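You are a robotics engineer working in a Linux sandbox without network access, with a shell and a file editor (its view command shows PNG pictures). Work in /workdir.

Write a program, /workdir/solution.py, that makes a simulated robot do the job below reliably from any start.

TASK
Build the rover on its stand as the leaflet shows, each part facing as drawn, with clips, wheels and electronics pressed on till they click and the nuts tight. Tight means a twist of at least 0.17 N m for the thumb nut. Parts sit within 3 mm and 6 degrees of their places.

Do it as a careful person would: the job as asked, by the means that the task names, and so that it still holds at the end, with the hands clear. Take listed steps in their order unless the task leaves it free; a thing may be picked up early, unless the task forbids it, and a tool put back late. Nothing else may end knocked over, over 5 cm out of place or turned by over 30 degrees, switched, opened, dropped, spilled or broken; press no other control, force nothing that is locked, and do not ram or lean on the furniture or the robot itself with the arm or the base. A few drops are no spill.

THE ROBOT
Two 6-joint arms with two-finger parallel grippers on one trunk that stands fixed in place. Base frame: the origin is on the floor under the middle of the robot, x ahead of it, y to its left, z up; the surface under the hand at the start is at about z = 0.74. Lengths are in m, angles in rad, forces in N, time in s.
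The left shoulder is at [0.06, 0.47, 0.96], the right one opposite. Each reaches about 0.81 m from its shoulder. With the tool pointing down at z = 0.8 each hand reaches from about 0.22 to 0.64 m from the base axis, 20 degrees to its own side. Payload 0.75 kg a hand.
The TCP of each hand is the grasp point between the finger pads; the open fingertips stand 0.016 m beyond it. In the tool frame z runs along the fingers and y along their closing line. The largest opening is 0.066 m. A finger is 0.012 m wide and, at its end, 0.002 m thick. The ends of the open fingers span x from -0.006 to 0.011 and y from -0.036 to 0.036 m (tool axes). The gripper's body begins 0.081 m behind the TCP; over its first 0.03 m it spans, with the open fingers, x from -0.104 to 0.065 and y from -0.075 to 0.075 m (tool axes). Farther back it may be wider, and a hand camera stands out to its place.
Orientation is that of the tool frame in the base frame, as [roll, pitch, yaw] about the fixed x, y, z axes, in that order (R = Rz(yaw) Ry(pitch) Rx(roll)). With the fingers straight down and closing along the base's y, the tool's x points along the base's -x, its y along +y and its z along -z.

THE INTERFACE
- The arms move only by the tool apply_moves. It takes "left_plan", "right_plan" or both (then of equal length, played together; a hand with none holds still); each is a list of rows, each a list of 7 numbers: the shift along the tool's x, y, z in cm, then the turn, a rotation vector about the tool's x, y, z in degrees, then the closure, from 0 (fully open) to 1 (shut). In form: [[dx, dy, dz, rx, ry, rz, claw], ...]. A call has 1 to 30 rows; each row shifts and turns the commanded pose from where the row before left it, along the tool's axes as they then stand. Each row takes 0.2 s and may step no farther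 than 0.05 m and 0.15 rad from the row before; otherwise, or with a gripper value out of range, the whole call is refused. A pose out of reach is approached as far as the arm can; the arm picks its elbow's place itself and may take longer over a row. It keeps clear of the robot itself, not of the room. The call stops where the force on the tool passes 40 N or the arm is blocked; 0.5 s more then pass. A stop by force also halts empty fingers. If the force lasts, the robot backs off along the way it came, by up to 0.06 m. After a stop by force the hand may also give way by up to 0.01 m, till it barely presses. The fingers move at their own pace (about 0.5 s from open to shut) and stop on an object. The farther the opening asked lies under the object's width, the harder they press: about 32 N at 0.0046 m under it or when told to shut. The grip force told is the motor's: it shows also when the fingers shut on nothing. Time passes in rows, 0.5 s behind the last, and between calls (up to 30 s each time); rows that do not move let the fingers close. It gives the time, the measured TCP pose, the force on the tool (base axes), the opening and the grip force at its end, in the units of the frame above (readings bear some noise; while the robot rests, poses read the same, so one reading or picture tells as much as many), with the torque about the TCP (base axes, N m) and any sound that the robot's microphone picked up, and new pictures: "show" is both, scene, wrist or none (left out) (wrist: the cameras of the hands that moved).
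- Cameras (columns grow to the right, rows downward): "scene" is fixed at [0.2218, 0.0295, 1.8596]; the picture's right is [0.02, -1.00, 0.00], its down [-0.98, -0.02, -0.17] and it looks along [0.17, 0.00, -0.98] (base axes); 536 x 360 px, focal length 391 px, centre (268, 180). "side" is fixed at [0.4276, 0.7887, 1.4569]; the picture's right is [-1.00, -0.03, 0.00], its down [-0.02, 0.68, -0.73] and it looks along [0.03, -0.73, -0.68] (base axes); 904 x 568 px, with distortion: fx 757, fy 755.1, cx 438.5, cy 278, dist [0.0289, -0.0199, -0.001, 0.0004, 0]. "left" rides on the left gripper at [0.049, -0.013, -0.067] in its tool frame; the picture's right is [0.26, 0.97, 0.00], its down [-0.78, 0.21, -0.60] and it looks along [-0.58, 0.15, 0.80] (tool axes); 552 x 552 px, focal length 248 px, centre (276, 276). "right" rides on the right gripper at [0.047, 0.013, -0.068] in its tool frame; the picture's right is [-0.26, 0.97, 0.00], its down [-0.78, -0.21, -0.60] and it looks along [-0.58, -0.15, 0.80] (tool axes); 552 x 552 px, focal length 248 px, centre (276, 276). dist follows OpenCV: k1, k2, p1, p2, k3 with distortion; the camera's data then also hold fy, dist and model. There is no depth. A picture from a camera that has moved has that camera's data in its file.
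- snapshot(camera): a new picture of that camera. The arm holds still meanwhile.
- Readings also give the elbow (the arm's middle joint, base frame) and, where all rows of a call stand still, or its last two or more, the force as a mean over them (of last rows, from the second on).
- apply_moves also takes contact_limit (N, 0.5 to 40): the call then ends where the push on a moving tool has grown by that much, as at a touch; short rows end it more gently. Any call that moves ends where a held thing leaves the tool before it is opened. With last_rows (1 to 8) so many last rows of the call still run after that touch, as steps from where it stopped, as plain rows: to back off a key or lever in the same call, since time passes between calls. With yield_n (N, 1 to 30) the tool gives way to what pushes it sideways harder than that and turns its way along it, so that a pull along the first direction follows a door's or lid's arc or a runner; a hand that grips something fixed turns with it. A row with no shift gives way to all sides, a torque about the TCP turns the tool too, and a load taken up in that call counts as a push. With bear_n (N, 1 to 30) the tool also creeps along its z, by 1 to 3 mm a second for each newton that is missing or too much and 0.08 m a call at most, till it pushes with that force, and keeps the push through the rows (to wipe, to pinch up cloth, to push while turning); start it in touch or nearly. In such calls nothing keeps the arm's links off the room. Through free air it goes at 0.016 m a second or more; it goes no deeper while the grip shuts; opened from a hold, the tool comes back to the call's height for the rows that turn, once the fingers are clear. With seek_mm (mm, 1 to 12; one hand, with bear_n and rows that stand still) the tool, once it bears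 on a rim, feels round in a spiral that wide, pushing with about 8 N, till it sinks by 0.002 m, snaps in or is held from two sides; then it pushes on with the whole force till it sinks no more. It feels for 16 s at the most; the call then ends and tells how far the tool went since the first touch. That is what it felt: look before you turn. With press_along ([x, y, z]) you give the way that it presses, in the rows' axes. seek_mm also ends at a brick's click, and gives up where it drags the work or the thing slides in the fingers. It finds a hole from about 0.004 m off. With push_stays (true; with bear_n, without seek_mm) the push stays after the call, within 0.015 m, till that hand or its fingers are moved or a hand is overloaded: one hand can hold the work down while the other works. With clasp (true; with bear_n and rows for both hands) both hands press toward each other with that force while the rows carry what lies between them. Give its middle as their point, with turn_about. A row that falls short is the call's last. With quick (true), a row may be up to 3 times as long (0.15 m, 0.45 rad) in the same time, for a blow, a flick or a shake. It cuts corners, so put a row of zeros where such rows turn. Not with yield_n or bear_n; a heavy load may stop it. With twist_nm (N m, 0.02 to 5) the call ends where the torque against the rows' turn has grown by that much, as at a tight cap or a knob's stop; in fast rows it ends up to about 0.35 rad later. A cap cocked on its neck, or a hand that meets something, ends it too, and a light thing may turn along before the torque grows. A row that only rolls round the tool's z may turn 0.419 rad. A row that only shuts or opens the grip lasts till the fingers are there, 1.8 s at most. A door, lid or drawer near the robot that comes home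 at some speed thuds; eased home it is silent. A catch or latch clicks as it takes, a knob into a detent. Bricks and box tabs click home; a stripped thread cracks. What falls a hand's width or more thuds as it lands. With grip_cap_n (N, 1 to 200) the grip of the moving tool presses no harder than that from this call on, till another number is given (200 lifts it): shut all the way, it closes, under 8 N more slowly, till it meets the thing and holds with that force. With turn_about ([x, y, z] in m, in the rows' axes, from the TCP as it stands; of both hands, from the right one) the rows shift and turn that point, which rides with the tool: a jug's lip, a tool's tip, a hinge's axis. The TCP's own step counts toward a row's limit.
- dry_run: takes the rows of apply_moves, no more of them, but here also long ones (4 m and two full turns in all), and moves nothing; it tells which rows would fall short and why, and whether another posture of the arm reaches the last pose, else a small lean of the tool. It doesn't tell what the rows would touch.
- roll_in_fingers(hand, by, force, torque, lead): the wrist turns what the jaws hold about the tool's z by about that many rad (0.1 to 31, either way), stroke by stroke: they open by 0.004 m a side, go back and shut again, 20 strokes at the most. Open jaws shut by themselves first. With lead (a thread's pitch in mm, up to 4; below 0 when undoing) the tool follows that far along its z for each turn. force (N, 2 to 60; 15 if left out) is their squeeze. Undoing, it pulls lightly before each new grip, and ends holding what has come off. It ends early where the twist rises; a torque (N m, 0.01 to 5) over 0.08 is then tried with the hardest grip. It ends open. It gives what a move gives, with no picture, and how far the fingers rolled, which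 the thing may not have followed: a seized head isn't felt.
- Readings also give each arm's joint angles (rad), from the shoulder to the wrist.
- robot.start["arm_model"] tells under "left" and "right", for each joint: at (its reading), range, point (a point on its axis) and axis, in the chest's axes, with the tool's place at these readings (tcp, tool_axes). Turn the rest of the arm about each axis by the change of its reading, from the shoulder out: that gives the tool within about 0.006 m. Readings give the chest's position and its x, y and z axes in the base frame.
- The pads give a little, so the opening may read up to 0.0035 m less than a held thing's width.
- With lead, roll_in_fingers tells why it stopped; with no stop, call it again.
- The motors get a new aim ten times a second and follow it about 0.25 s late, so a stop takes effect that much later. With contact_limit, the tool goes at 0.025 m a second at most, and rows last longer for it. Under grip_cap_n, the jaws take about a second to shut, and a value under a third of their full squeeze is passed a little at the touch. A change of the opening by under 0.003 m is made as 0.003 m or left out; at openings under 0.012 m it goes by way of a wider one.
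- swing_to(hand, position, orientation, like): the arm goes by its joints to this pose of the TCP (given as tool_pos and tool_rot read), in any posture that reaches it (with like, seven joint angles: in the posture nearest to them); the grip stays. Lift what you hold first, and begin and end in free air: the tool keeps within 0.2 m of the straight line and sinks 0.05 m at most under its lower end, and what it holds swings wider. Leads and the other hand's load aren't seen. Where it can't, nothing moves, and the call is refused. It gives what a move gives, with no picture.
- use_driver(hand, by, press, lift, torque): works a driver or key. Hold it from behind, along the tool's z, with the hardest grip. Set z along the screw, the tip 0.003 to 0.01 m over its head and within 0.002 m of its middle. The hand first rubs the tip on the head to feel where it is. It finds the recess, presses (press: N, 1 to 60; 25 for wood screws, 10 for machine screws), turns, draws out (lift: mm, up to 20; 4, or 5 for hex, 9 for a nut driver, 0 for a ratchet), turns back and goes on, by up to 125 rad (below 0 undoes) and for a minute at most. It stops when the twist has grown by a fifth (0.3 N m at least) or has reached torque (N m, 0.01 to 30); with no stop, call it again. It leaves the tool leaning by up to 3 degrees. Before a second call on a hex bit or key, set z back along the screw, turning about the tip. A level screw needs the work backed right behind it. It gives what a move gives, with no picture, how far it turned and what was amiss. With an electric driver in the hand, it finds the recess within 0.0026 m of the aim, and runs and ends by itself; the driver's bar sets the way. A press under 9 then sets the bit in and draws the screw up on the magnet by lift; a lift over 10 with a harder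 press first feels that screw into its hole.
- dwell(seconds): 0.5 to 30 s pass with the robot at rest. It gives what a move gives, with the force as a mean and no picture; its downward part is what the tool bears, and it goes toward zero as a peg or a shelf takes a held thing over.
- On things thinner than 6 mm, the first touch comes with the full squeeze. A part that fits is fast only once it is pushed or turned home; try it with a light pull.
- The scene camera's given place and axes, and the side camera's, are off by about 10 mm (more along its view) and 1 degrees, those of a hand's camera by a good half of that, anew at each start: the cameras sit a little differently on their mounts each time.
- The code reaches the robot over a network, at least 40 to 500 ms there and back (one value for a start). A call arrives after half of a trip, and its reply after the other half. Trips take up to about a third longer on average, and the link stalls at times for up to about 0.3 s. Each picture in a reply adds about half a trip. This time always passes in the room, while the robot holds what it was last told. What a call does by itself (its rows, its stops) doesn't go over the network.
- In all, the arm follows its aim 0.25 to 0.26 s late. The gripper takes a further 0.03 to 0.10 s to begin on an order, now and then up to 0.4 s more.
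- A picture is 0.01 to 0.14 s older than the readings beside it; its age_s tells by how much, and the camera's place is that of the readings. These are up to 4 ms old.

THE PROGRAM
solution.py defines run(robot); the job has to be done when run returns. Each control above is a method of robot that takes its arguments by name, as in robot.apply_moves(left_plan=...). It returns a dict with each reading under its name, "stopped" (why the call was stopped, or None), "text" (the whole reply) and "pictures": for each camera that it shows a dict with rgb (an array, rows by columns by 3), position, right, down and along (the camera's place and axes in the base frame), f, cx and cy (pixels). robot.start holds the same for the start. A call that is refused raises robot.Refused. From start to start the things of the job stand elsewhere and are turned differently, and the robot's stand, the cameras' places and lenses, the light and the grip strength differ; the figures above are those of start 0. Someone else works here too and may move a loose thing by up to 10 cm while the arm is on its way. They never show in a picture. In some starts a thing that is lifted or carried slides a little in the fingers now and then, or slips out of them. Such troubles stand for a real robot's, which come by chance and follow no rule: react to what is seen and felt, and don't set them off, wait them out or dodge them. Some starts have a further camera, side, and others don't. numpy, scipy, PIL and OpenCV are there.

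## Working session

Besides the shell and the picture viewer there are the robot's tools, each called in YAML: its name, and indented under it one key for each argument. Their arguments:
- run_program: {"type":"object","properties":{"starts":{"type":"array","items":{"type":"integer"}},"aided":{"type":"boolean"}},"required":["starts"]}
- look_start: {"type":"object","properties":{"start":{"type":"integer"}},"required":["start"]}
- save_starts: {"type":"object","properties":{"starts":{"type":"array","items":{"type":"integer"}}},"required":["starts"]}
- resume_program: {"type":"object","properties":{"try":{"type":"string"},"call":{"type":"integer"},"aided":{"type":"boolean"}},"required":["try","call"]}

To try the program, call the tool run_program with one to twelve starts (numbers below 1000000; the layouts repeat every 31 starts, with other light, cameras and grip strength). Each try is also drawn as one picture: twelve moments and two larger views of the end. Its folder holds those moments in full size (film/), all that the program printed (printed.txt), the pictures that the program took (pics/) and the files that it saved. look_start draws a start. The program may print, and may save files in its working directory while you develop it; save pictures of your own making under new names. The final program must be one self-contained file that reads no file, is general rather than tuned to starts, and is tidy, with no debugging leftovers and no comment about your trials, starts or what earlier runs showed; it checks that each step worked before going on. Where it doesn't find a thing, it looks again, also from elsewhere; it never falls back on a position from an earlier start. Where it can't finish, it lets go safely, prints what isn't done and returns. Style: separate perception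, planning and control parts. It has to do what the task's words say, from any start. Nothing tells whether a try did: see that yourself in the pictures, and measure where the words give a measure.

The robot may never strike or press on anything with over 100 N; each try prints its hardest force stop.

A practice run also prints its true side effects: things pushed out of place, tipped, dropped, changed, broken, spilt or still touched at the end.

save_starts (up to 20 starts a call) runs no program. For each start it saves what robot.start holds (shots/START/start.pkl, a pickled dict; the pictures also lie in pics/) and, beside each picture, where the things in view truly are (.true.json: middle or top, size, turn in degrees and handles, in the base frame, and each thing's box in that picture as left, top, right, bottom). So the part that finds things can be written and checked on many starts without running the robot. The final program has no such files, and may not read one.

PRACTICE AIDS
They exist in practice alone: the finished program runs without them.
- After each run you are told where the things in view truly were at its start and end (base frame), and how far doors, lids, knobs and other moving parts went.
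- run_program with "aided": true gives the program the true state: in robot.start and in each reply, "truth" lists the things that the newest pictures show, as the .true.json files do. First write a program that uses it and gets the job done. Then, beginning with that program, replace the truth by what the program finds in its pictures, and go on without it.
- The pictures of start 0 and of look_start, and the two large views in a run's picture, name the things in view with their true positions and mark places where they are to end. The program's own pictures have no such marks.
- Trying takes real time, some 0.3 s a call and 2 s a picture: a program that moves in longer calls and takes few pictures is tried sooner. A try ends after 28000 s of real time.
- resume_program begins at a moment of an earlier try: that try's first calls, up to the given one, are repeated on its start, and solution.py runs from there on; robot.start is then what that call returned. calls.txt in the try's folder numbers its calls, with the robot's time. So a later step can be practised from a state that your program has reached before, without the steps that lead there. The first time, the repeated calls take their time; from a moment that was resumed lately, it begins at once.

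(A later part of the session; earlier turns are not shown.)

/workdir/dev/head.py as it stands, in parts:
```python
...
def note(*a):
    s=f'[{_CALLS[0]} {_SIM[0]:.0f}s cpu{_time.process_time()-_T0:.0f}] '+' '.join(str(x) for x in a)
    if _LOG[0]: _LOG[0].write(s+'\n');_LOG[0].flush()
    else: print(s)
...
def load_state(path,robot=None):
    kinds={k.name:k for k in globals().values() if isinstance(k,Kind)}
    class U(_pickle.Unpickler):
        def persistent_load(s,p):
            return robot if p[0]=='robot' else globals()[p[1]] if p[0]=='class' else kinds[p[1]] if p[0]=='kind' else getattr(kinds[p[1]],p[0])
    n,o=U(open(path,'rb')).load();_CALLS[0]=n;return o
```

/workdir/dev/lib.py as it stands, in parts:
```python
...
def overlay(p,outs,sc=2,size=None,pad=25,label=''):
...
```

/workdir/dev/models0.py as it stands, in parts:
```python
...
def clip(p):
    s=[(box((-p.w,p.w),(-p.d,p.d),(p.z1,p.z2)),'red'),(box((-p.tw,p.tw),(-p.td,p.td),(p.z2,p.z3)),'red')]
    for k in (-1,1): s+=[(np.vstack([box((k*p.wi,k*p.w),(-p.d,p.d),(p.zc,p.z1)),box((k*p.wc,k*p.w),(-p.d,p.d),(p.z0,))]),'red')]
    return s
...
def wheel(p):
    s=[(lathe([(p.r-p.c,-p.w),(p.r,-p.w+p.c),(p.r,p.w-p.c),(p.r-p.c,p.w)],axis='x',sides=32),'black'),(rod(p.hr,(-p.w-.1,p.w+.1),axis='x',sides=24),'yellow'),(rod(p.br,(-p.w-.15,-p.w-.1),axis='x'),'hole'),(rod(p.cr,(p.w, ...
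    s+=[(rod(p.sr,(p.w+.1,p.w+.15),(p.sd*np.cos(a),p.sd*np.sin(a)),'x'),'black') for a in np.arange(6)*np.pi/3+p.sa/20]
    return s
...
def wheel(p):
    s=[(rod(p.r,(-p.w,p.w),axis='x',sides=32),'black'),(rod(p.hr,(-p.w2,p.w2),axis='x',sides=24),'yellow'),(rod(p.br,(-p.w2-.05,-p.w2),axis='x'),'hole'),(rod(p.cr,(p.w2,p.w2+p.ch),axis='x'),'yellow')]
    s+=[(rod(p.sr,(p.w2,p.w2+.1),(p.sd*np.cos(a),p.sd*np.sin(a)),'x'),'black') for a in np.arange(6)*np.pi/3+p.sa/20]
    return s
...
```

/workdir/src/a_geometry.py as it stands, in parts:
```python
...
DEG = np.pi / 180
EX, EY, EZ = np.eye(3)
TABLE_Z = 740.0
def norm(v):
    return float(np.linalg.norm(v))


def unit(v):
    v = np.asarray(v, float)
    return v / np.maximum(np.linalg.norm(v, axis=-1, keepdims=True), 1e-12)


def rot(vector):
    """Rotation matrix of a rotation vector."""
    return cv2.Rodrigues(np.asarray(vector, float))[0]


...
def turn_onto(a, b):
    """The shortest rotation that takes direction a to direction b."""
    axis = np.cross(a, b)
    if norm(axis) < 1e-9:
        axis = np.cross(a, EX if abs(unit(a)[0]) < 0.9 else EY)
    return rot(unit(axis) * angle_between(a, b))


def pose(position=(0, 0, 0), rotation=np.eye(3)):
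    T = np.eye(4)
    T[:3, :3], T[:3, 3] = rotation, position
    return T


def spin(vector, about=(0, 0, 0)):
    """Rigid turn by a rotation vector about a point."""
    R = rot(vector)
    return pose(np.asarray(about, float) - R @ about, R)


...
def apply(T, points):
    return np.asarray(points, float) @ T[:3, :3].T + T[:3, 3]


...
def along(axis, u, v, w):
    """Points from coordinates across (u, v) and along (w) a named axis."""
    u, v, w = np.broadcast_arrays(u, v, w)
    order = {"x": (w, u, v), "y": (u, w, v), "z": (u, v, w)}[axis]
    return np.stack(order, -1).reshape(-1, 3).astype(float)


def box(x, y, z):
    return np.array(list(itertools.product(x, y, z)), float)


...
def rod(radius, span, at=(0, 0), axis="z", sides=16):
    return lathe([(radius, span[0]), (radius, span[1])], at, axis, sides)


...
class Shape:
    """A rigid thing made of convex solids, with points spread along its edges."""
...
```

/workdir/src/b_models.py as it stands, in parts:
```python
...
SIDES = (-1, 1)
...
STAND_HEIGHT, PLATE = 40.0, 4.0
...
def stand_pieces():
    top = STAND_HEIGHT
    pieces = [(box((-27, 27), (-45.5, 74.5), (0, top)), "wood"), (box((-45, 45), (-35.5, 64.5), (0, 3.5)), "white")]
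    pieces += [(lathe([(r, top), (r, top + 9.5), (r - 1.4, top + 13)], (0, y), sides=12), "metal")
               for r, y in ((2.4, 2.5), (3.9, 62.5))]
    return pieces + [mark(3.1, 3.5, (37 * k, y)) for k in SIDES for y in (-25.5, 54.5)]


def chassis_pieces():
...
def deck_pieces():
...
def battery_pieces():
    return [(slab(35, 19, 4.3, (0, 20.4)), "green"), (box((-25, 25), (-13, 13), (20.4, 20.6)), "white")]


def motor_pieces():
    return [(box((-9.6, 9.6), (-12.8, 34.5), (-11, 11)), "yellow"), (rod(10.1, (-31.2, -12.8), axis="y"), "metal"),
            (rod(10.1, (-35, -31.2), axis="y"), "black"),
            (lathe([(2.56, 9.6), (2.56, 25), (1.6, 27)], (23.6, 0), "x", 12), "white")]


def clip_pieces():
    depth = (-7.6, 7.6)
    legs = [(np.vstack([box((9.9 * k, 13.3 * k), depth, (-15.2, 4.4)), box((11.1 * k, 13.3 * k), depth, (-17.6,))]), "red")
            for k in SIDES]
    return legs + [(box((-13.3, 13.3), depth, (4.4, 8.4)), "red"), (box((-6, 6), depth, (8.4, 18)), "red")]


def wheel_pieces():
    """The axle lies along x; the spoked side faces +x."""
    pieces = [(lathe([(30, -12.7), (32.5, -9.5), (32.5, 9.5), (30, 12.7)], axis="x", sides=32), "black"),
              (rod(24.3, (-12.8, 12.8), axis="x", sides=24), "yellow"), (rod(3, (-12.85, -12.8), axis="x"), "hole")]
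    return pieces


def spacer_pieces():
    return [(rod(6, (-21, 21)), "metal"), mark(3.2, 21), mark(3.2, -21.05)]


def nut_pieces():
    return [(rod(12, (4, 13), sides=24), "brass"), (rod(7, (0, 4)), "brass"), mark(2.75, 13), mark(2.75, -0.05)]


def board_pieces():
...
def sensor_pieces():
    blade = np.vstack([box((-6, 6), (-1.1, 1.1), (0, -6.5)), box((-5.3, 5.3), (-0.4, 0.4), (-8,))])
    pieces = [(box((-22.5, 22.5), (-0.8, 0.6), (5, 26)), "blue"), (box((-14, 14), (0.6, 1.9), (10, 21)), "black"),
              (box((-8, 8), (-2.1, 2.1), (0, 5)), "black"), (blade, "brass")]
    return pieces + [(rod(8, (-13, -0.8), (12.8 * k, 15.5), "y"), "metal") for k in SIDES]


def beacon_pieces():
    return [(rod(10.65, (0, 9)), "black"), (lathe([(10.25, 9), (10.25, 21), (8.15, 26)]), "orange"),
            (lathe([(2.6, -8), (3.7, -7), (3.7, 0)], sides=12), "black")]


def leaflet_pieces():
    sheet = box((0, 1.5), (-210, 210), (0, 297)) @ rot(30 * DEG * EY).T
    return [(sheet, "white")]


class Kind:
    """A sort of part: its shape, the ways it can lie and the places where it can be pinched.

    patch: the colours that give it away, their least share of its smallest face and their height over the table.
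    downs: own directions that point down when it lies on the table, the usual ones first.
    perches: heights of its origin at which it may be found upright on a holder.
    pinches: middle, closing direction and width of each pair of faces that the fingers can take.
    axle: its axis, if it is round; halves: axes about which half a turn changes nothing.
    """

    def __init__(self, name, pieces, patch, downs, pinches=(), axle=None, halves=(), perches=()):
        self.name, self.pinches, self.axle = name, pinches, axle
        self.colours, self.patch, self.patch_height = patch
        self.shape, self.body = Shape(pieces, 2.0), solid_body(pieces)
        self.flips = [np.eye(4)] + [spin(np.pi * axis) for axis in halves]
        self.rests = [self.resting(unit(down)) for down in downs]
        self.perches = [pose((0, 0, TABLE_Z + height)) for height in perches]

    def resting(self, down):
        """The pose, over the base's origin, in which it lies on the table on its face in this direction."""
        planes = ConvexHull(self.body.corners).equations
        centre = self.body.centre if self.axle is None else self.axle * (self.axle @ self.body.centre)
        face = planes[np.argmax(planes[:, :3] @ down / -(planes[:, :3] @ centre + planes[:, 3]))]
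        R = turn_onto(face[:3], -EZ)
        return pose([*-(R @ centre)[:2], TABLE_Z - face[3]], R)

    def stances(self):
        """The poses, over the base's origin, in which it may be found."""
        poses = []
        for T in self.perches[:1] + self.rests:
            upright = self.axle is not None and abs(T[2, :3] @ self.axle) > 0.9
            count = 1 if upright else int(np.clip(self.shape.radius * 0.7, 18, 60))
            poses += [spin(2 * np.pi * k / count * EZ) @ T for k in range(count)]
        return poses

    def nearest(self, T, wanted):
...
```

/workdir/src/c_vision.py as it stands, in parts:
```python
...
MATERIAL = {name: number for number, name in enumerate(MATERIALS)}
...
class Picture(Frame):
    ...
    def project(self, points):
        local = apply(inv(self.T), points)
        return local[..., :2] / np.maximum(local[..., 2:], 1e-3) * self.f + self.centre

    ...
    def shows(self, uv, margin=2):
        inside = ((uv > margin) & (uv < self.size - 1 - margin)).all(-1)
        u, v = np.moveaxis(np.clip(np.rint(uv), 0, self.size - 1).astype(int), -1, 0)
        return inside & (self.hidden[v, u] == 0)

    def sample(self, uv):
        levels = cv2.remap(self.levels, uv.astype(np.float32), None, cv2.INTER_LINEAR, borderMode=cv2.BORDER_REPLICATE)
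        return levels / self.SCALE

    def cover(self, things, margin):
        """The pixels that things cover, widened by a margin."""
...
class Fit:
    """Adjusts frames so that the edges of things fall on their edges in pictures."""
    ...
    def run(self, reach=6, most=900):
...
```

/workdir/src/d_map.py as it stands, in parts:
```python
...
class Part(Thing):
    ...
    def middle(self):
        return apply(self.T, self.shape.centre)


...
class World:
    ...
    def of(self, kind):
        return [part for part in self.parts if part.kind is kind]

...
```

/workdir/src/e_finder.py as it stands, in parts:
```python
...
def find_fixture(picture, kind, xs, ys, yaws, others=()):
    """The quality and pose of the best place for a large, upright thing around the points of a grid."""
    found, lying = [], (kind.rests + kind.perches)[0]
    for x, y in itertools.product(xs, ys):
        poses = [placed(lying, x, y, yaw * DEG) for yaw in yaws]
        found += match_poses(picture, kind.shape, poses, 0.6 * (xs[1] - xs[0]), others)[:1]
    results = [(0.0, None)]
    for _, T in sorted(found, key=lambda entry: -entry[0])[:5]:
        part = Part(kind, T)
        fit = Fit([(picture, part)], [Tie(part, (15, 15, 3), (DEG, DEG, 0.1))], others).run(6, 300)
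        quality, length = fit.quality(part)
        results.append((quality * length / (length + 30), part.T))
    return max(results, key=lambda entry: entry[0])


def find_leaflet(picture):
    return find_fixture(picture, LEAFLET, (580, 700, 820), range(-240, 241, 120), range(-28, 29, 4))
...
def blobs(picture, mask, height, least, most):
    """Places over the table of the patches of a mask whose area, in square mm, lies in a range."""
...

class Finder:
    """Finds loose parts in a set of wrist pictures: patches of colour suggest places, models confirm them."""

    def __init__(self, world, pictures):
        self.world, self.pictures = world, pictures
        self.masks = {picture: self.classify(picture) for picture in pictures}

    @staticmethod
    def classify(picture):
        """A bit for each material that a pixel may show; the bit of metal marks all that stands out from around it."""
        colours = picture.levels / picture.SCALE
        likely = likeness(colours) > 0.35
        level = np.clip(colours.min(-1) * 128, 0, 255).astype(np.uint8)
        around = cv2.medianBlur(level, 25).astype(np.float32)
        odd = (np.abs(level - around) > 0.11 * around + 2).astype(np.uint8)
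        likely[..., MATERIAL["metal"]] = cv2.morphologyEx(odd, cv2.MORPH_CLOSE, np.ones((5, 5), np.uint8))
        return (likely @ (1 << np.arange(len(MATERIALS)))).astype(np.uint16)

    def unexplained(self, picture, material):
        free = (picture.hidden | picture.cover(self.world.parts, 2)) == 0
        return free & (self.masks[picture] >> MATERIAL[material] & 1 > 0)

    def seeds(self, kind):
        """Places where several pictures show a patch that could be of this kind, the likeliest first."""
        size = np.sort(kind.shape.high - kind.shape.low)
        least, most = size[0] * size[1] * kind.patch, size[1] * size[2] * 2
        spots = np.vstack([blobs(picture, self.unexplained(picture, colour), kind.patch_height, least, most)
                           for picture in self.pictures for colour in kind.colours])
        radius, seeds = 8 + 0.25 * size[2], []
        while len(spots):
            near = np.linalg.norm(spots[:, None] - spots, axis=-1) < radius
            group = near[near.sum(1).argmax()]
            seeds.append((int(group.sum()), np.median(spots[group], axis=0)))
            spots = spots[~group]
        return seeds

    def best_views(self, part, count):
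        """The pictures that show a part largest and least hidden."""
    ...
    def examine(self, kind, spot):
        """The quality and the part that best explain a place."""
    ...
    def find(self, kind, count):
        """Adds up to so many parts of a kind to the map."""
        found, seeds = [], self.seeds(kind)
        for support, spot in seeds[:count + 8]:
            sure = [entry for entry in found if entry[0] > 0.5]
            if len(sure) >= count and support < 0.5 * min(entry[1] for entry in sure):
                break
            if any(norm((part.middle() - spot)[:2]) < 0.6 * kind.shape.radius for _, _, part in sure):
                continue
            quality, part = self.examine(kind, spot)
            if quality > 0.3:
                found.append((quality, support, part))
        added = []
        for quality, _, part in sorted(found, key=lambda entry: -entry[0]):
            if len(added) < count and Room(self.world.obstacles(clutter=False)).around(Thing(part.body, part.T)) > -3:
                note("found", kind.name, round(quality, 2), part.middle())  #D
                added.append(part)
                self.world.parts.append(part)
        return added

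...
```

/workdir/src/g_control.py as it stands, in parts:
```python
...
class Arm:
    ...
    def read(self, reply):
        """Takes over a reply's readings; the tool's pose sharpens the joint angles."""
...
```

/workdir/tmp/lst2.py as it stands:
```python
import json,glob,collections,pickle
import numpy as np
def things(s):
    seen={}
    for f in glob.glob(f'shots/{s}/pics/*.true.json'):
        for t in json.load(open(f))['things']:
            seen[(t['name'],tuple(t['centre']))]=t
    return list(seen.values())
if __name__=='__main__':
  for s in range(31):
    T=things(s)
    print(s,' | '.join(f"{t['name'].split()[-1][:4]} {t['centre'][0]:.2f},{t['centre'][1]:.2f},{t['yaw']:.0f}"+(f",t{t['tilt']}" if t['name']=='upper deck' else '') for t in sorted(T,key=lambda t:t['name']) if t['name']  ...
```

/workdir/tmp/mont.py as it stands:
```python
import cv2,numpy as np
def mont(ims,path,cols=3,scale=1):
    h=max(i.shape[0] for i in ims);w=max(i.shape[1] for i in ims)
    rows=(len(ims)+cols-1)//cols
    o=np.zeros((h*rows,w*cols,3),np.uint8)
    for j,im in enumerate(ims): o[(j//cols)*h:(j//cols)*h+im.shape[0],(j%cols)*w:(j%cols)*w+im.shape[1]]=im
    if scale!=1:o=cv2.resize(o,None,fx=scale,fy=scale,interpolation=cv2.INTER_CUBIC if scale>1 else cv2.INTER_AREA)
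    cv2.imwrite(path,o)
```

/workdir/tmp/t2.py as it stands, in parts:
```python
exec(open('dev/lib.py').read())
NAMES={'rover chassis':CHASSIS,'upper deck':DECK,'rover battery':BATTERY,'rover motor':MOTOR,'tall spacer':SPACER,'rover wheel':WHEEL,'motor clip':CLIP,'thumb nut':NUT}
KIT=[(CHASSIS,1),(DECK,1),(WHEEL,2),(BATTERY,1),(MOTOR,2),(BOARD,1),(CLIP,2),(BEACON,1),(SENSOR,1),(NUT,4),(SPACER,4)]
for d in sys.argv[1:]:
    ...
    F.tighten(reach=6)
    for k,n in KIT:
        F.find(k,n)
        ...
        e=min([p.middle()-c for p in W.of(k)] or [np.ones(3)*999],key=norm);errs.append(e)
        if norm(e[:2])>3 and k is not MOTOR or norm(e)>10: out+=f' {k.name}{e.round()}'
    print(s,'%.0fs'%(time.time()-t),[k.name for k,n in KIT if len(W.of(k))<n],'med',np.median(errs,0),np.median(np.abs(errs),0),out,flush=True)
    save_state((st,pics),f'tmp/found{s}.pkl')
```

View /workdir/tmp/a.png

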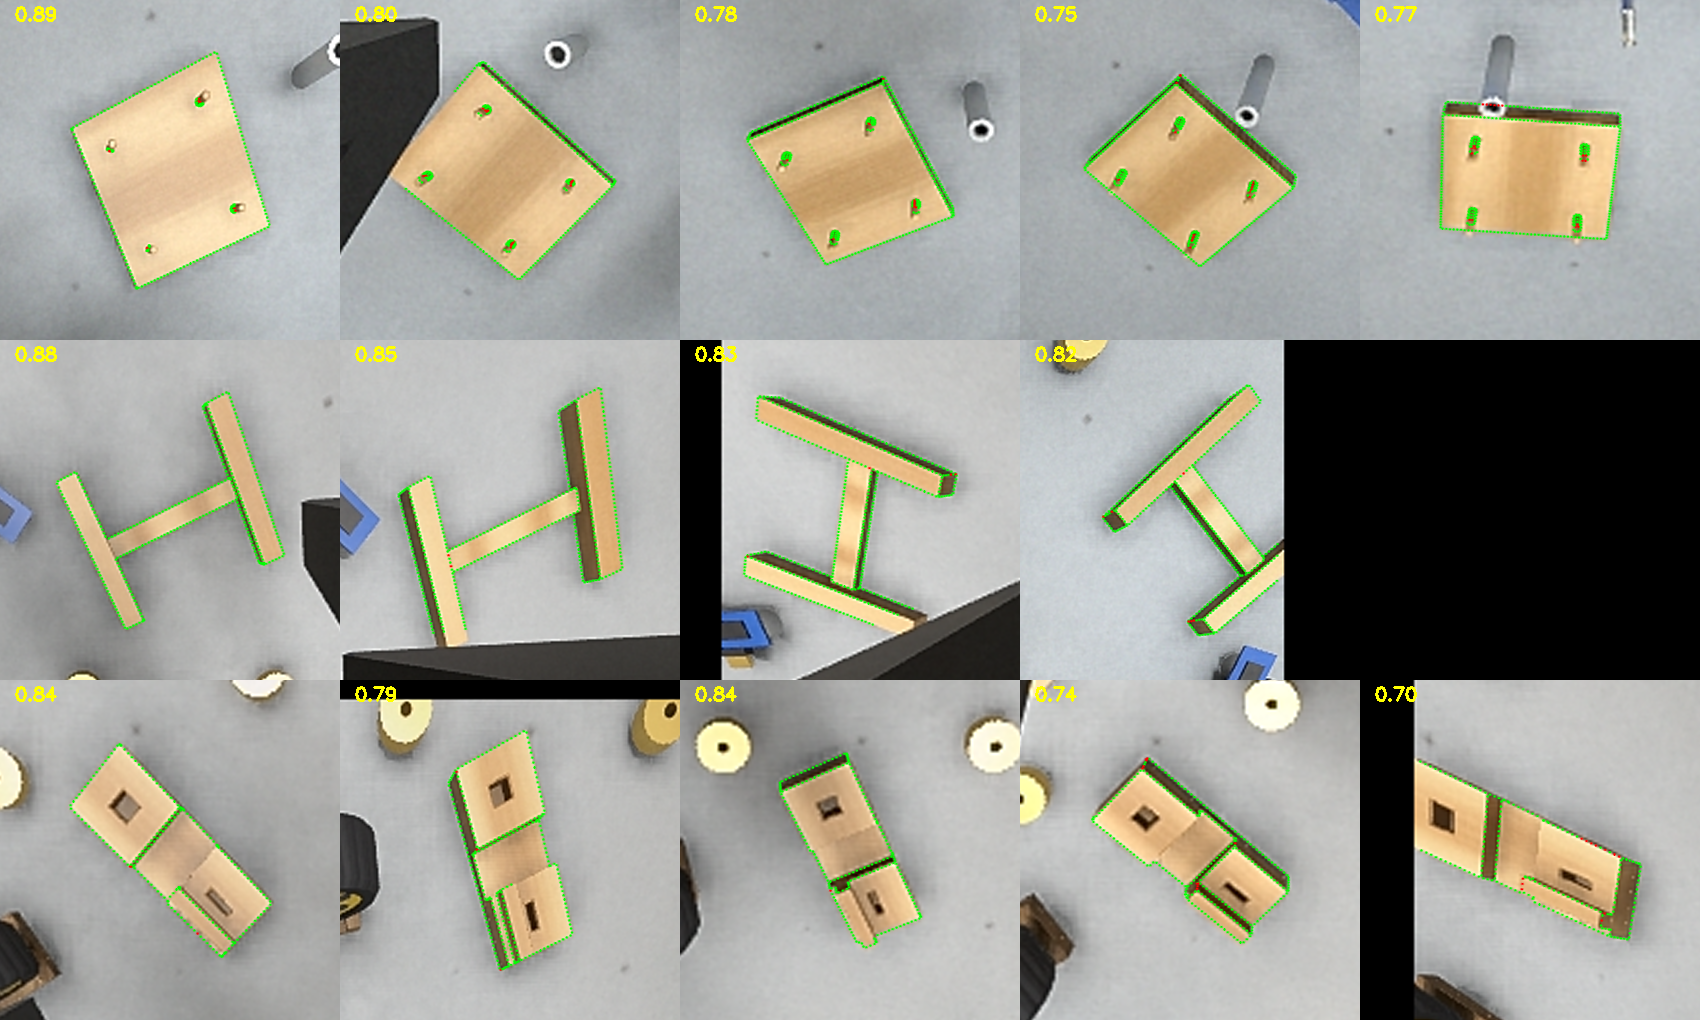

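```bash
cd /workdir && python3 - <<'E'
import re
s=open('src/b_models.py').read()
i=s.index('def leaflet_pieces')
s=s[:i]+'''def leaflet_pieces():
    sheet = box((0, 1.5), (-210, 210), (0, 297)) @ rot(30 * DEG * EY).T
    return [(sheet, "white")]


def peg_plate_pieces():
    pegs = [(rod(2, (8, 20), (25 * i, 28 * j), sides=8), "wood") for i in SIDES for j in SIDES]
    return pegs + [(box((-40, 40), (-45, 45), (0, 8)), "wood")]


def deck_rest_pieces():
    bars = [(box((-45, 45), (38 * k, 50 * k), (0, 12)), "wood") for k in SIDES]
    return bars + [(box((-6, 6), (-38, 38), (0, 4.5)), "wood")]


def socket_block_pieces():
    boxes = [((-45, -11), (-17, 17), (0, 12)), ((-11, 11), (-17, 17), (0, 6)), ((11, 45), (-17, 17), (0, 12)),
             ((11, 45), (-14, -7.5), (12, 18.5))]
    return [(box(*spans), "wood") for spans in boxes]


class Kind:
    """A sort of part: its shape, the ways it can lie and the places where it can be pinched.

    clues: material, least and most area and height over the table of patches that give it away.
    downs: own directions that point down when it lies on the table, the usual ones first.
    pinches: middle, closing direction, width and cost of each pair of faces that the fingers can take.
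    axle: its axis, if it is round; halves: axes about which half a turn changes nothing.
    perches: heights of its origin at which it may be found upright on a holder.
    """

    def __init__(self, name, pieces, clues=(), downs=(-EZ,), pinches=(), axle=None, halves=(), perches=()):
        self.name, self.clues, self.pinches, self.axle = name, clues, pinches, axle
        self.shape, self.body = Shape(pieces, 2.0), Shape([piece for piece in pieces if piece[1] != "hole"], 4.0)
        self.flips = [np.eye(4)] + [spin(np.pi * axis) for axis in halves]
        spins = [np.eye(4)] if axle is None else [spin(k * 15 * DEG * axle) for k in range(24)]
        self.symmetries = np.array([flip @ turn for flip in self.flips for turn in spins])
        self.rests = [self.resting(unit(down)) for down in downs]
        self.perches = [pose((0, 0, TABLE_Z + height)) for height in perches]

    def resting(self, down):
        """The pose, over the base's origin, in which it lies on the table on its face in this direction."""
        planes = ConvexHull(self.body.corners).equations
        centre = self.body.centre if self.axle is None else self.axle * (self.axle @ self.body.centre)
        face = planes[np.argmax(planes[:, :3] @ down / -(planes[:, :3] @ centre + planes[:, 3]))]
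        R = turn_onto(face[:3], -EZ)
        return pose([*-(R @ centre)[:2], TABLE_Z - face[3]], R)

    def headings(self, T, count):
        """A level pose turned to so many headings, or to one if that makes no difference."""
        upright = self.axle is not None and abs(T[2, :3] @ self.axle) > 0.9
        return [spin(2 * np.pi * k / count * EZ) @ T for k in range(1 if upright else count)]

    def stances(self):
        """The poses, over the base's origin, in which it may be found."""
        count = int(np.clip(self.shape.radius * 0.7, 18, 60))
        return [T for level in self.perches[:1] + self.rests for T in self.headings(level, count)]

    def nearest(self, T, wanted):
        """Of all poses that look just like T, the one turned most like another."""
        poses = [T @ flip for flip in self.flips]
        if self.axle is not None:
            poses = [pose(P[:3, 3], turn_onto(wanted[:3, :3] @ self.axle, P[:3, :3] @ self.axle) @ wanted[:3, :3])
                     for P in poses]
        return max(poses, key=lambda P: (P[:3, :3] * wanted[:3, :3]).sum())

    def settled(self, T, levels=None):
        """The pose nearest to T in which it lies on the table or a holder, or as in one of the given poses."""
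        options = []
        for rest, flip in itertools.product(levels or self.rests + self.perches, self.flips):
            up = (rest @ flip)[2, :3]
            if self.axle is not None:
                lengthwise = up @ self.axle
                across = unit(T[2, :3] - self.axle * (T[2, :3] @ self.axle) + 1e-9 * EY)
                up = lengthwise * self.axle + np.sqrt(max(0.0, 1 - lengthwise ** 2)) * across
            options.append((norm([rest[2, 3] - T[2, 3], *100 * (up - T[2, :3])]), rest[2, 3], up))
        _, height, up = min(options, key=lambda option: option[0])
        return pose([*T[:2, 3], height], turn_onto(T[:3, :3] @ up, EZ) @ T[:3, :3])


STAND = Kind("stand", stand_pieces())
LEAFLET = Kind("leaflet", leaflet_pieces(), downs=[], perches=[0])
PEG_PLATE = Kind("peg plate", peg_plate_pieces(), [("wood", 2500, 12000, 8)], halves=[EZ])
DECK_REST = Kind("deck rest", deck_rest_pieces(), [("wood", 1200, 6000, 10)], halves=[EZ])
SOCKET_BLOCK = Kind("socket block", socket_block_pieces(), [("wood", 1200, 6000, 10)])
CHASSIS = Kind("chassis", chassis_pieces(), [("blue", 4000, 35000, 25)], pinches=[((0, 2, 5), EX, 57.6, 0)],
               perches=[23.7, STAND_HEIGHT + PLATE])
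DECK = Kind("upper deck", deck_pieces(), [("black", 200, 3000, 25)], perches=[16],
            pinches=[((0, -8.5, 22), EY, 10, 0.3), ((0, -8.5, 19), EX, 44, 0)])
BATTERY = Kind("battery", battery_pieces(), [("green", 300, 5500, 15)], pinches=[((0, 0, 11), EY, 38, 0)], halves=[EZ])
MOTOR = Kind("motor", motor_pieces(), [("yellow", 400, 4000, 14)], [-EZ, EZ, -EX],
             [((0, -4, z), EX, 19.2, 0) for z in (-3, 3)] + [((0, -4, 0), EZ, 22, 0.2)])
CLIP = Kind("clip", clip_pieces(), [("red", 120, 2000, 9)], [EY, -EZ, EX], halves=[EZ],
            pinches=[((0, 0, 3), EX, 26.6, 0), ((0, 0, 14), EX, 12, 0.4), ((0, 0, 11), EY, 15.2, 0.2)])
WHEEL = Kind("wheel", wheel_pieces(), [("black", 650, 8500, 38)], [EX, -EX], [((0, 0, 19), EX, 25.6, 0)],
             axle=EX, perches=[36])
SPACER = Kind("spacer", spacer_pieces(), [("hole", 3, 70, 43), ("metal", 200, 1000, 7)], [-EZ, EX],
              [((0, 0, 12), EX, 12, 0), ((0, 0, 0), EX, 12, 0.3)], axle=EZ, halves=[EX], perches=[29])
NUT = Kind("thumb nut", nut_pieces(), [("hole", 3, 60, 13), ("brass", 100, 1150, 9)], [-EZ, EZ],
           [((0, 0, 8.5), EX, 24, 0)], axle=EZ)
BOARD = Kind("board", board_pieces(), [("green", 500, 7000, 3)], pinches=[((0, 0, 6.5), EX, 53.3, 0)])
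SENSOR = Kind("sensor", sensor_pieces(), [("blue", 100, 3000, 12)], [-EY, EY, (0, -0.4, 1)],
              [((0, -6, 15.5), EX, 41.6, 0)] + [((12.8 * k, -6, 15.5), EZ, 16, 0.6) for k in SIDES])
BEACON = Kind("beacon", beacon_pieces(), [("orange", 110, 1500, 12)], [EX, EZ], [((0, 0, 11), EX, 20.8, 0)], axle=EZ)

HOLDERS = [PEG_PLATE, SOCKET_BLOCK, DECK_REST]
KIT = {CHASSIS: 1, DECK: 1, WHEEL: 2, BATTERY: 1, MOTOR: 2, BOARD: 1, CLIP: 2, BEACON: 1, SENSOR: 1, NUT: 4, SPACER: 4}
'''
open('src/b_models.py','w').write(s)

s=open('src/e_finder.py').read()
s=s.replace('''        """A bit for each material that a pixel may show; the bit of metal marks all that stands out from around it."""''','''        """A bit for each material that a pixel may show. Metal: all that stands out; hole: small, enclosed dark spots."""''')
s=s.replace('''        return (likely @''','''        grey, rims = colours.mean(-1), []
        for a in np.arange(12) * np.pi / 6:
            spoke = cv2.line(np.zeros((13, 13), np.uint8), (6, 6), (round(6 + 6 * np.cos(a)), round(6 + 6 * np.sin(a))), 1)
            rims.append(cv2.dilate(grey, spoke))
        rim = np.min(rims, axis=0)
        likely[..., MATERIAL["hole"]] = (grey < 0.8 * rim) & (rim > 0.7)
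        return (likely @''')
s=s.replace('''        size = np.sort(kind.shape.high - kind.shape.low)
        least, most = size[0] * size[1] * kind.patch, size[1] * size[2] * 2
        spots = np.vstack([blobs(picture, self.unexplained(picture, colour), kind.patch_height, least, most)
                           for picture in self.pictures for colour in kind.colours])
        radius, seeds = 8 + 0.25 * size[2], []
        while len(spots):
            near = np.linalg.norm(spots[:, None] - spots, axis=-1) < radius
            group = near[near.sum(1).argmax()]
            seeds.append((int(group.sum()), np.median(spots[group], axis=0)))
            spots = spots[~group]
        return seeds
''','''        seeds = []
        for material, least, most, height in kind.clues:
            spots = np.vstack([blobs(picture, self.unexplained(picture, material), height, least, most)
                               for picture in self.pictures])
            radius, worth = (7, 2) if material == "hole" else (8 + 0.4 * kind.shape.radius, 1)
            while len(spots):
                near = np.linalg.norm(spots[:, None] - spots, axis=-1) < radius
                group = near[near.sum(1).argmax()]
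                seeds.append((1 + worth * (int(group.sum()) - 1), np.median(spots[group], axis=0)))
                spots = spots[~group]
        return sorted(seeds, key=lambda seed: -seed[0])
''')
s=s.replace('''    def unexplained(self, picture, material):
        free = (picture.hidden | picture.cover(self.world.parts, 2)) == 0
''','''    def unexplained(self, picture, material):
        parts = [part for part in self.world.parts if material == "wood" or part.kind not in HOLDERS + [STAND]]
        free = (picture.hidden | picture.cover(parts, 2)) == 0
''')
s=s.replace('''        return max(results, key=lambda entry: entry[0])

    @staticmethod
    def tie''','''        quality, part = max(results, key=lambda entry: entry[0])
        if part and kind is WHEEL and spoked_side(part, self.best_views(part, 8)) < 0:
            part.T = part.T @ spin(np.pi * EZ)
        return quality, part

    @staticmethod
    def tie''')
s=s.replace('''class Finder:''','''def spoked_side(wheel, pictures):
    """Above 0 if the pictures show the wheel's dark cut-outs on its +x side and none on the other one."""
    a, votes = np.arange(48) * np.pi / 24, 0.0
    for picture, side in itertools.product(pictures, SIDES):
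        ring = apply(wheel.T, along("x", 15.8 * np.cos(a), 15.8 * np.sin(a), 12.8 * side))
        to_eye, uv = picture.T[:3, 3] - ring.mean(0), picture.project(ring)
        facing = side * wheel.T[:3, 0] @ unit(to_eye)
        if facing > 0.2 and picture.shows(uv).all():
            colours = picture.sample(uv[None])[0]
            yellow = colours[:, :2].mean(1) - colours[:, 2]
            ripple = abs(yellow @ np.exp(6j * a)) / (np.abs(yellow).sum() + 0.1)
            votes += side * facing / norm(to_eye) * (ripple - 0.12)
            note("ripple", side, round(facing, 2), round(ripple, 2))  #D
    return votes


class Finder:''')
s=s.replace('''        for support, spot in seeds[:count + 8]:
            sure = [entry for entry in found if entry[0] > 0.5]
            if len(sure) >= count and support < 0.5 * min(entry[1] for entry in sure):
                break
            if any(norm((part.middle() - spot)[:2]) < 0.6 * kind.shape.radius for _, _, part in sure):
                continue
            quality, part = self.examine(kind, spot)
            if quality > 0.3:
                found.append((quality, support, part))
''','''        for support, spot in seeds[:count + (2 if kind in HOLDERS else 9)]:
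            sure = [entry for entry in found if entry[0] > 0.5]
            if len(sure) >= count and (kind not in (BATTERY, BOARD) or support < 0.5 * sure[0][1]):
                break
            if any(norm((part.middle() - spot)[:2]) < 0.8 * kind.shape.radius for _, _, part in found):
                continue
            quality, part = self.examine(kind, spot)
            if quality > (0.45 if kind in HOLDERS else 0.3):
                found.append((quality, support, part))
''')
open('src/e_finder.py','w').write(s)
s=open('tmp/t2.py').read()
s=re.sub(r'KIT=.*\n','ORDER=list(KIT.items());ORDER[2:2]=[(k,1) for k in HOLDERS]\n',s).replace('in KIT:','in ORDER:').replace('in KIT if','in ORDER if')
s=s.replace("        if norm(e[:2])>3 and k is not MOTOR or norm(e)>10: out+=f' {k.name}{e.round()}'","    med=np.median(errs,0)\n    for th,e in zip(truth(s),errs):\n        if norm(e-med)>(11 if 'motor' in th['name'] else 5): out+=f\" {th['name']}{(e-med).round()}\"")
open('tmp/t2.py','w').write(s)
E
export OMP_NUM_THREADS=1 OPENBLAS_NUM_THREADS=1; (python3 tmp/t2.py runs/013_start{0,1,2,6,8} > tmp/o1.txt 2>&1 &  python3 tmp/t2.py runs/013_start{9,12,17,19,26} runs/012_start23 > tmp/o2.txt 2>&1; wait); cat tmp/o1.txt tmp/o2.txt; for s in 0 1 2 6 8 9 12 17 19 23 26; do grep found tmp/find$s.txt | sed 's/.*found //; s/\[.*//; s/thumb //;s/upper //' | tr '\n' ' '; echo; done; grep -h ripple tmp/find{0,1,2}.txt | awk '{printf "%s/%s/%s  ", $5,$6,$7}'
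```

```text
0 26s ['thumb nut'] med [2.6  2.24 0.02] [2.6  2.24 0.08] 
1 26s [] med [ 7.07  1.94 -0.05] [7.07 1.94 0.12] 
2 21s [] med [4.05 0.35 0.05] [4.05 0.35 0.11] 
6 28s [] med [7.96 0.08 0.04] [8.37 0.63 0.13]  tall spacer[-128.  234.   -0.]
8 27s ['spacer'] med [-0.06 -0.19 -0.02] [0.32 0.46 0.12]  tall spacer[ -96. -261.   15.]
9 25s ['deck rest', 'thumb nut'] med [ 0.44 -2.17 -0.01] [1.34 2.17 0.13]  rover wheel[-6.  1.  0.] thumb nut[-5. -4.  1.] thumb nut[110. -62.   1.]
12 27s ['thumb nut'] med [ 2.39  2.04 -0.01] [2.48 2.04 0.12]  thumb nut[-241.   74.    0.]
17 24s ['deck rest', 'thumb nut', 'spacer'] med [-4.52  2.56 -0.06] [4.52 2.71 0.18]  tall spacer[-191. -124.   -8.] thumb nut[-277.  -92.    1.]
19 33s ['upper deck', 'deck rest', 'thumb nut'] med [0.79 2.68 0.03] [0.85 2.77 0.24]  upper deck[998. 996. 999.] thumb nut[-94. -12.   0.]
26 21s [] med [-0.04 -0.65 -0.04] [1.15 0.79 0.14] 
23 19s ['deck rest', 'thumb nut'] med [ 3.26 -0.23 -0.02] [3.26 0.41 0.17]  thumb nut[46. 87.  1.]
chassis 0.56  deck 0.66  peg plate 0.68  socket block 0.74  deck rest 0.64  wheel 0.5  wheel 0.42  battery 0.76  motor 0.66  motor 0.65  board 0.49  clip 0.7  clip 0.7  beacon 0.59  sensor 0.69  nut 0.45  nut 0.44  nut 0.43  spacer 0.54  spacer 0.51  spacer 0.5  spacer 0.47  
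chassis 0.48  deck 0.77  peg plate 0.71  socket block 0.72  deck rest 0.78  wheel 0.56  wheel 0.5  battery 0.79  motor 0.75  motor 0.7  board 0.54  clip 0.77  clip 0.74  beacon 0.64  sensor 0.7  nut 0.61  nut 0.48  nut 0.47  nut 0.45  spacer 0.63  spacer 0.63  spacer 0.62  spacer 0.59  
chassis 0.6  deck 0.69  peg plate 0.69  socket block 0.72  deck rest 0.68  wheel 0.53  wheel 0.53  battery 0.79  motor 0.74  motor 0.72  board 0.55  clip 0.74  clip 0.7  beacon 0.65  sensor 0.76  nut 0.58  nut 0.58  nut 0.57  nut 0.56  spacer 0.59  spacer 0.59  spacer 0.59  spacer 0.58  
chassis 0.68  deck 0.79  peg plate 0.76  socket block 0.76  deck rest 0.82  wheel 0.56  wheel 0.5  battery 0.87  motor 0.79  motor 0.76  board 0.57  clip 0.79  clip 0.75  beacon 0.65  sensor 0.77  nut 0.65  nut 0.56  nut 0.52  nut 0.5  spacer 0.64  spacer 0.63  spacer 0.57  spacer 0.35  
chassis 0.58  deck 0.66  peg plate 0.7  socket block 0.63  deck rest 0.73  wheel 0.5  wheel 0.5  battery 0.74  motor 0.66  motor 0.61  board 0.53  clip 0.69  clip 0.68  beacon 0.61  sensor 0.66  nut 0.51  nut 0.45  nut 0.43  nut 0.35  spacer 0.57  spacer 0.56  spacer 0.52  
chassis 0.59  deck 0.57  peg plate 0.72  socket block 0.57  wheel 0.54  wheel 0.49  battery 0.8  motor 0.67  motor 0.58  board 0.54  clip 0.71  clip 0.67  beacon 0.52  sensor 0.69  nut 0.47  nut 0.35  spacer 0.6  spacer 0.55  spacer 0.54  spacer 0.51  
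chassis 0.64  deck 0.6  peg plate 0.75  socket block 0.64  deck rest 0.72  wheel 0.53  wheel 0.48  battery 0.86  motor 0.7  motor 0.69  board 0.49  clip 0.74  clip 0.73  beacon 0.6  sensor 0.71  nut 0.46  nut 0.45  nut 0.37  spacer 0.63  spacer 0.6  spacer 0.54  spacer 0.37  
chassis 0.58  deck 0.75  peg plate 0.68  socket block 0.75  wheel 0.57  wheel 0.49  battery 0.75  motor 0.77  motor 0.74  board 0.57  clip 0.75  clip 0.69  beacon 0.67  sensor 0.75  nut 0.74  nut 0.59  nut 0.57  spacer 0.64  spacer 0.62  spacer 0.45  
chassis 0.67  peg plate 0.75  socket block 0.75  wheel 0.61  wheel 0.59  battery 0.87  motor 0.78  motor 0.77  board 0.57  clip 0.77  clip 0.77  beacon 0.66  sensor 0.82  nut 0.47  nut 0.46  nut 0.42  spacer 0.65  spacer 0.65  spacer 0.61  spacer 0.58  
chassis 0.59  deck 0.78  peg plate 0.69  socket block 0.66  wheel 0.56  wheel 0.55  battery 0.77  motor 0.77  motor 0.72  board 0.55  clip 0.77  clip 0.72  beacon 0.64  sensor 0.68  nut 0.44  nut 0.44  spacer 0.57  spacer 0.57  spacer 0.55  spacer 0.53  
chassis 0.58  deck 0.66  peg plate 0.7  socket block 0.68  deck rest 0.74  wheel 0.51  wheel 0.5  battery 0.77  motor 0.72  motor 0.68  board 0.5  clip 0.72  clip 0.62  beacon 0.65  sensor 0.65  nut 0.61  nut 0.47  nut 0.43  nut 0.39  spacer 0.6  spacer 0.55  spacer 0.53  spacer 0.52  
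-1/0.56/0.0  -1/0.42/0.0  1/0.53/0.31  1/0.27/0.08  1/0.47/0.02  1/0.41/0.04  1/0.32/0.14  -1/0.29/0.0  -1/0.29/0.0  -1/0.54/0.0  1/0.52/0.04  1/0.56/0.07  -1/0.61/0.06  -1/0.23/0.01  -1/0.44/0.06  -1/0.71/0.03  -1/0.83/0.02  1/0.34/0.02  -1/0.55/0.03  -1/0.73/0.01  1/0.62/0.06  1/0.42/0.1  1/0.82/0.05  -1/0.5/0.0  -1/0.37/0.0  -1/0.77/0.0  -1/0.69/0.0  -1/0.8/0.0  -1/0.31/0.0  -1/0.57/0.0  1/0.63/0.43  -1/0.32/0.0  -1/0.41/0.0  -1/0.7/0.0  -1/0.69/0.0  -1/0.47/0.0  1/0.44/0.33  -1/0.55/0.0  1/0.64/0.48  
```

```bash
cd /workdir && grep -h "deck" tmp/find19.txt; grep -h spacer tmp/find6.txt tmp/find17.txt | cut -c1-100; cat > tmp/t7.py <<'E'
exec(open('dev/lib.py').read())
K=globals()[sys.argv[1]];ims=[]
for s in sys.argv[3:]:
    st,pics=load_state(f'tmp/found{s}.pkl');W=st.world;F=Finder.__new__(Finder);F.world,F.pictures=W,pics
    for part in W.of(K)[-int(sys.argv[2]):]:
        vs=F.best_views(part,6)
        fit=Fit([(p,part) for p in vs],[F.tie(part)],W.parts).run(2)
        ims+=[overlay(o.picture,[o],size=260,pad=8) for o in fit.outlines]+[np.zeros((260,260,3),'u1')]*(6-len(vs))
mont(ims,'tmp/a.png',6)
E
rm -f tmp/a.png; python3 tmp/t7.py WHEEL 2 0 1
```

```text
[36 0s cpu80] examine upper deck [ 449.16 -103.39  765.  ] 5 [0.3  0.25 0.2 ]
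[36 0s cpu82] examine upper deck [ 325.42 -290.3   765.  ] 5 [0.11 0.06 0.06]
[36 0s cpu83] examine upper deck [375.21 284.07 765.  ] 3 [0.09 0.07 0.07]
[36 0s cpu85] examine upper deck [ 363.94 -127.5   765.  ] 4 [0.09 0.09 0.09]
[36 0s cpu86] examine upper deck [ 550.61 -185.6   765.  ] 5 [0.23 0.18 0.17]
[36 0s cpu88] examine upper deck [536.21 463.61 765.  ] 5 [0.08 0.07 0.07]
[36 0s cpu89] examine upper deck [555.63 288.08 765.  ] 5 [0.12 0.12 0.07]
[36 0s cpu90] examine upper deck [408.33 -69.42 765.  ] 5 [0.2  0.16 0.13]
[36 0s cpu92] examine upper deck [305.73  -5.77 765.  ] 4 [0.1 0.1 0.1]
[36 0s cpu93] examine upper deck [278.74  87.89 765.  ] 4 [0.11 0.1  0.09]
[36 0s cpu95] examine deck rest [ 496.91 -662.97  750.  ] 4 [0.15 0.17 0.16]
[36 0s cpu96] examine deck rest [ 351.08 -667.38  750.  ] 5 [0.13 0.13 0.12]
[36 0s cpu96] examine deck rest [ 251.04 -660.55  750.  ] 5 [0.1  0.11 0.11]
[37 0s cpu96] examine spacer [508.2  360.56 783.  ] 5 [0.64 0.22 0.62]
[37 0s cpu97] examine spacer [403.63 305.03 783.  ] 5 [0.63 0.24 0.23]
[37 0s cpu97] examine spacer [288.72 511.36 783.  ] 5 [0.57 0.28 0.14]
[37 0s cpu97] examine spacer [485.55 101.56 783.  ] 4 [0.14 0.15 0.07]
[37 0s cpu97] examine spacer [545.8  102.01 783.  ] 4 [0.28 0.2  0.19]
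[37 0s cpu98] examine spacer [515.62 386.9  783.  ] 5 [0.2  0.21 0.13]
[37 0s cpu98] examine spacer [515.97 168.93 783.  ] 5 [0.35 0.16 0.13]
[37 0s cpu98] examine spacer [496.56 168.93 783.  ] 5 [0.09 0.17 0.1 ]
[37 0s cpu98] examine spacer [555.34 -98.06 747.  ] 5 [0.35 0.12 0.13]
[37 0s cpu99] examine spacer [ 251.04 -258.9   783.  ] 5 [0.31 0.3  0.27]
[37 0s cpu99] examine spacer [ 234.82 -437.09  783.  ] 5 [0.35 0.28 0.3 ]
[37 0s cpu99] found spacer 0.64 [508.18 360.85 761.29]
[37 0s cpu99] found spacer 0.63 [403.22 305.04 760.8 ]
[37 0s cpu99] found spacer 0.57 [287.48 512.62 760.47]
[37 0s cpu99] found spacer 0.35 [ 238.87 -436.89  745.1 ]
[37 0s cpu72] examine spacer [462.    31.94 783.  ] 5 [0.62 0.19 0.13]
[37 0s cpu72] examine spacer [611.99 379.18 783.  ] 5 [0.45 0.2  0.16]
[37 0s cpu72] examine spacer [454.64 -32.36 783.  ] 5 [0.64 0.63 0.24]
[37 0s cpu73] examine spacer [ 265.48 -307.17  783.  ] 5 [0.25 0.25 0.25]
[37 0s cpu73] examine spacer [ 387.06 -423.98  747.  ] 5 [0.22 0.23 0.19]
[37 0s cpu73] examine spacer [ 482.34 -468.28  747.  ] 5 [0.19 0.13 0.08]
[37 0s cpu73] examine spacer [ 522.43 -264.22  747.  ] 5 [0.23 0.22 0.22]
[37 0s cpu74] examine spacer [582.53 -97.65 783.  ] 2 [0.13 0.14 0.13]
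[37 0s cpu74] examine spacer [523.72 -98.2  783.  ] 3 [0.13 0.14 0.09]
[37 0s cpu74] examine spacer [ 498.25 -255.56  783.  ] 5 [0.22 0.21 0.12]
[37 0s cpu74] examine spacer [ 499.17 -438.8   783.  ] 5 [0.21 0.18 0.17]
[37 0s cpu74] found spacer 0.64 [454.3  -31.79 760.38]
[37 0s cpu74] found spacer 0.62 [461.51  32.83 760.27]
[37 0s cpu74] found spacer 0.45 [612.38 380.1  759.77]
```

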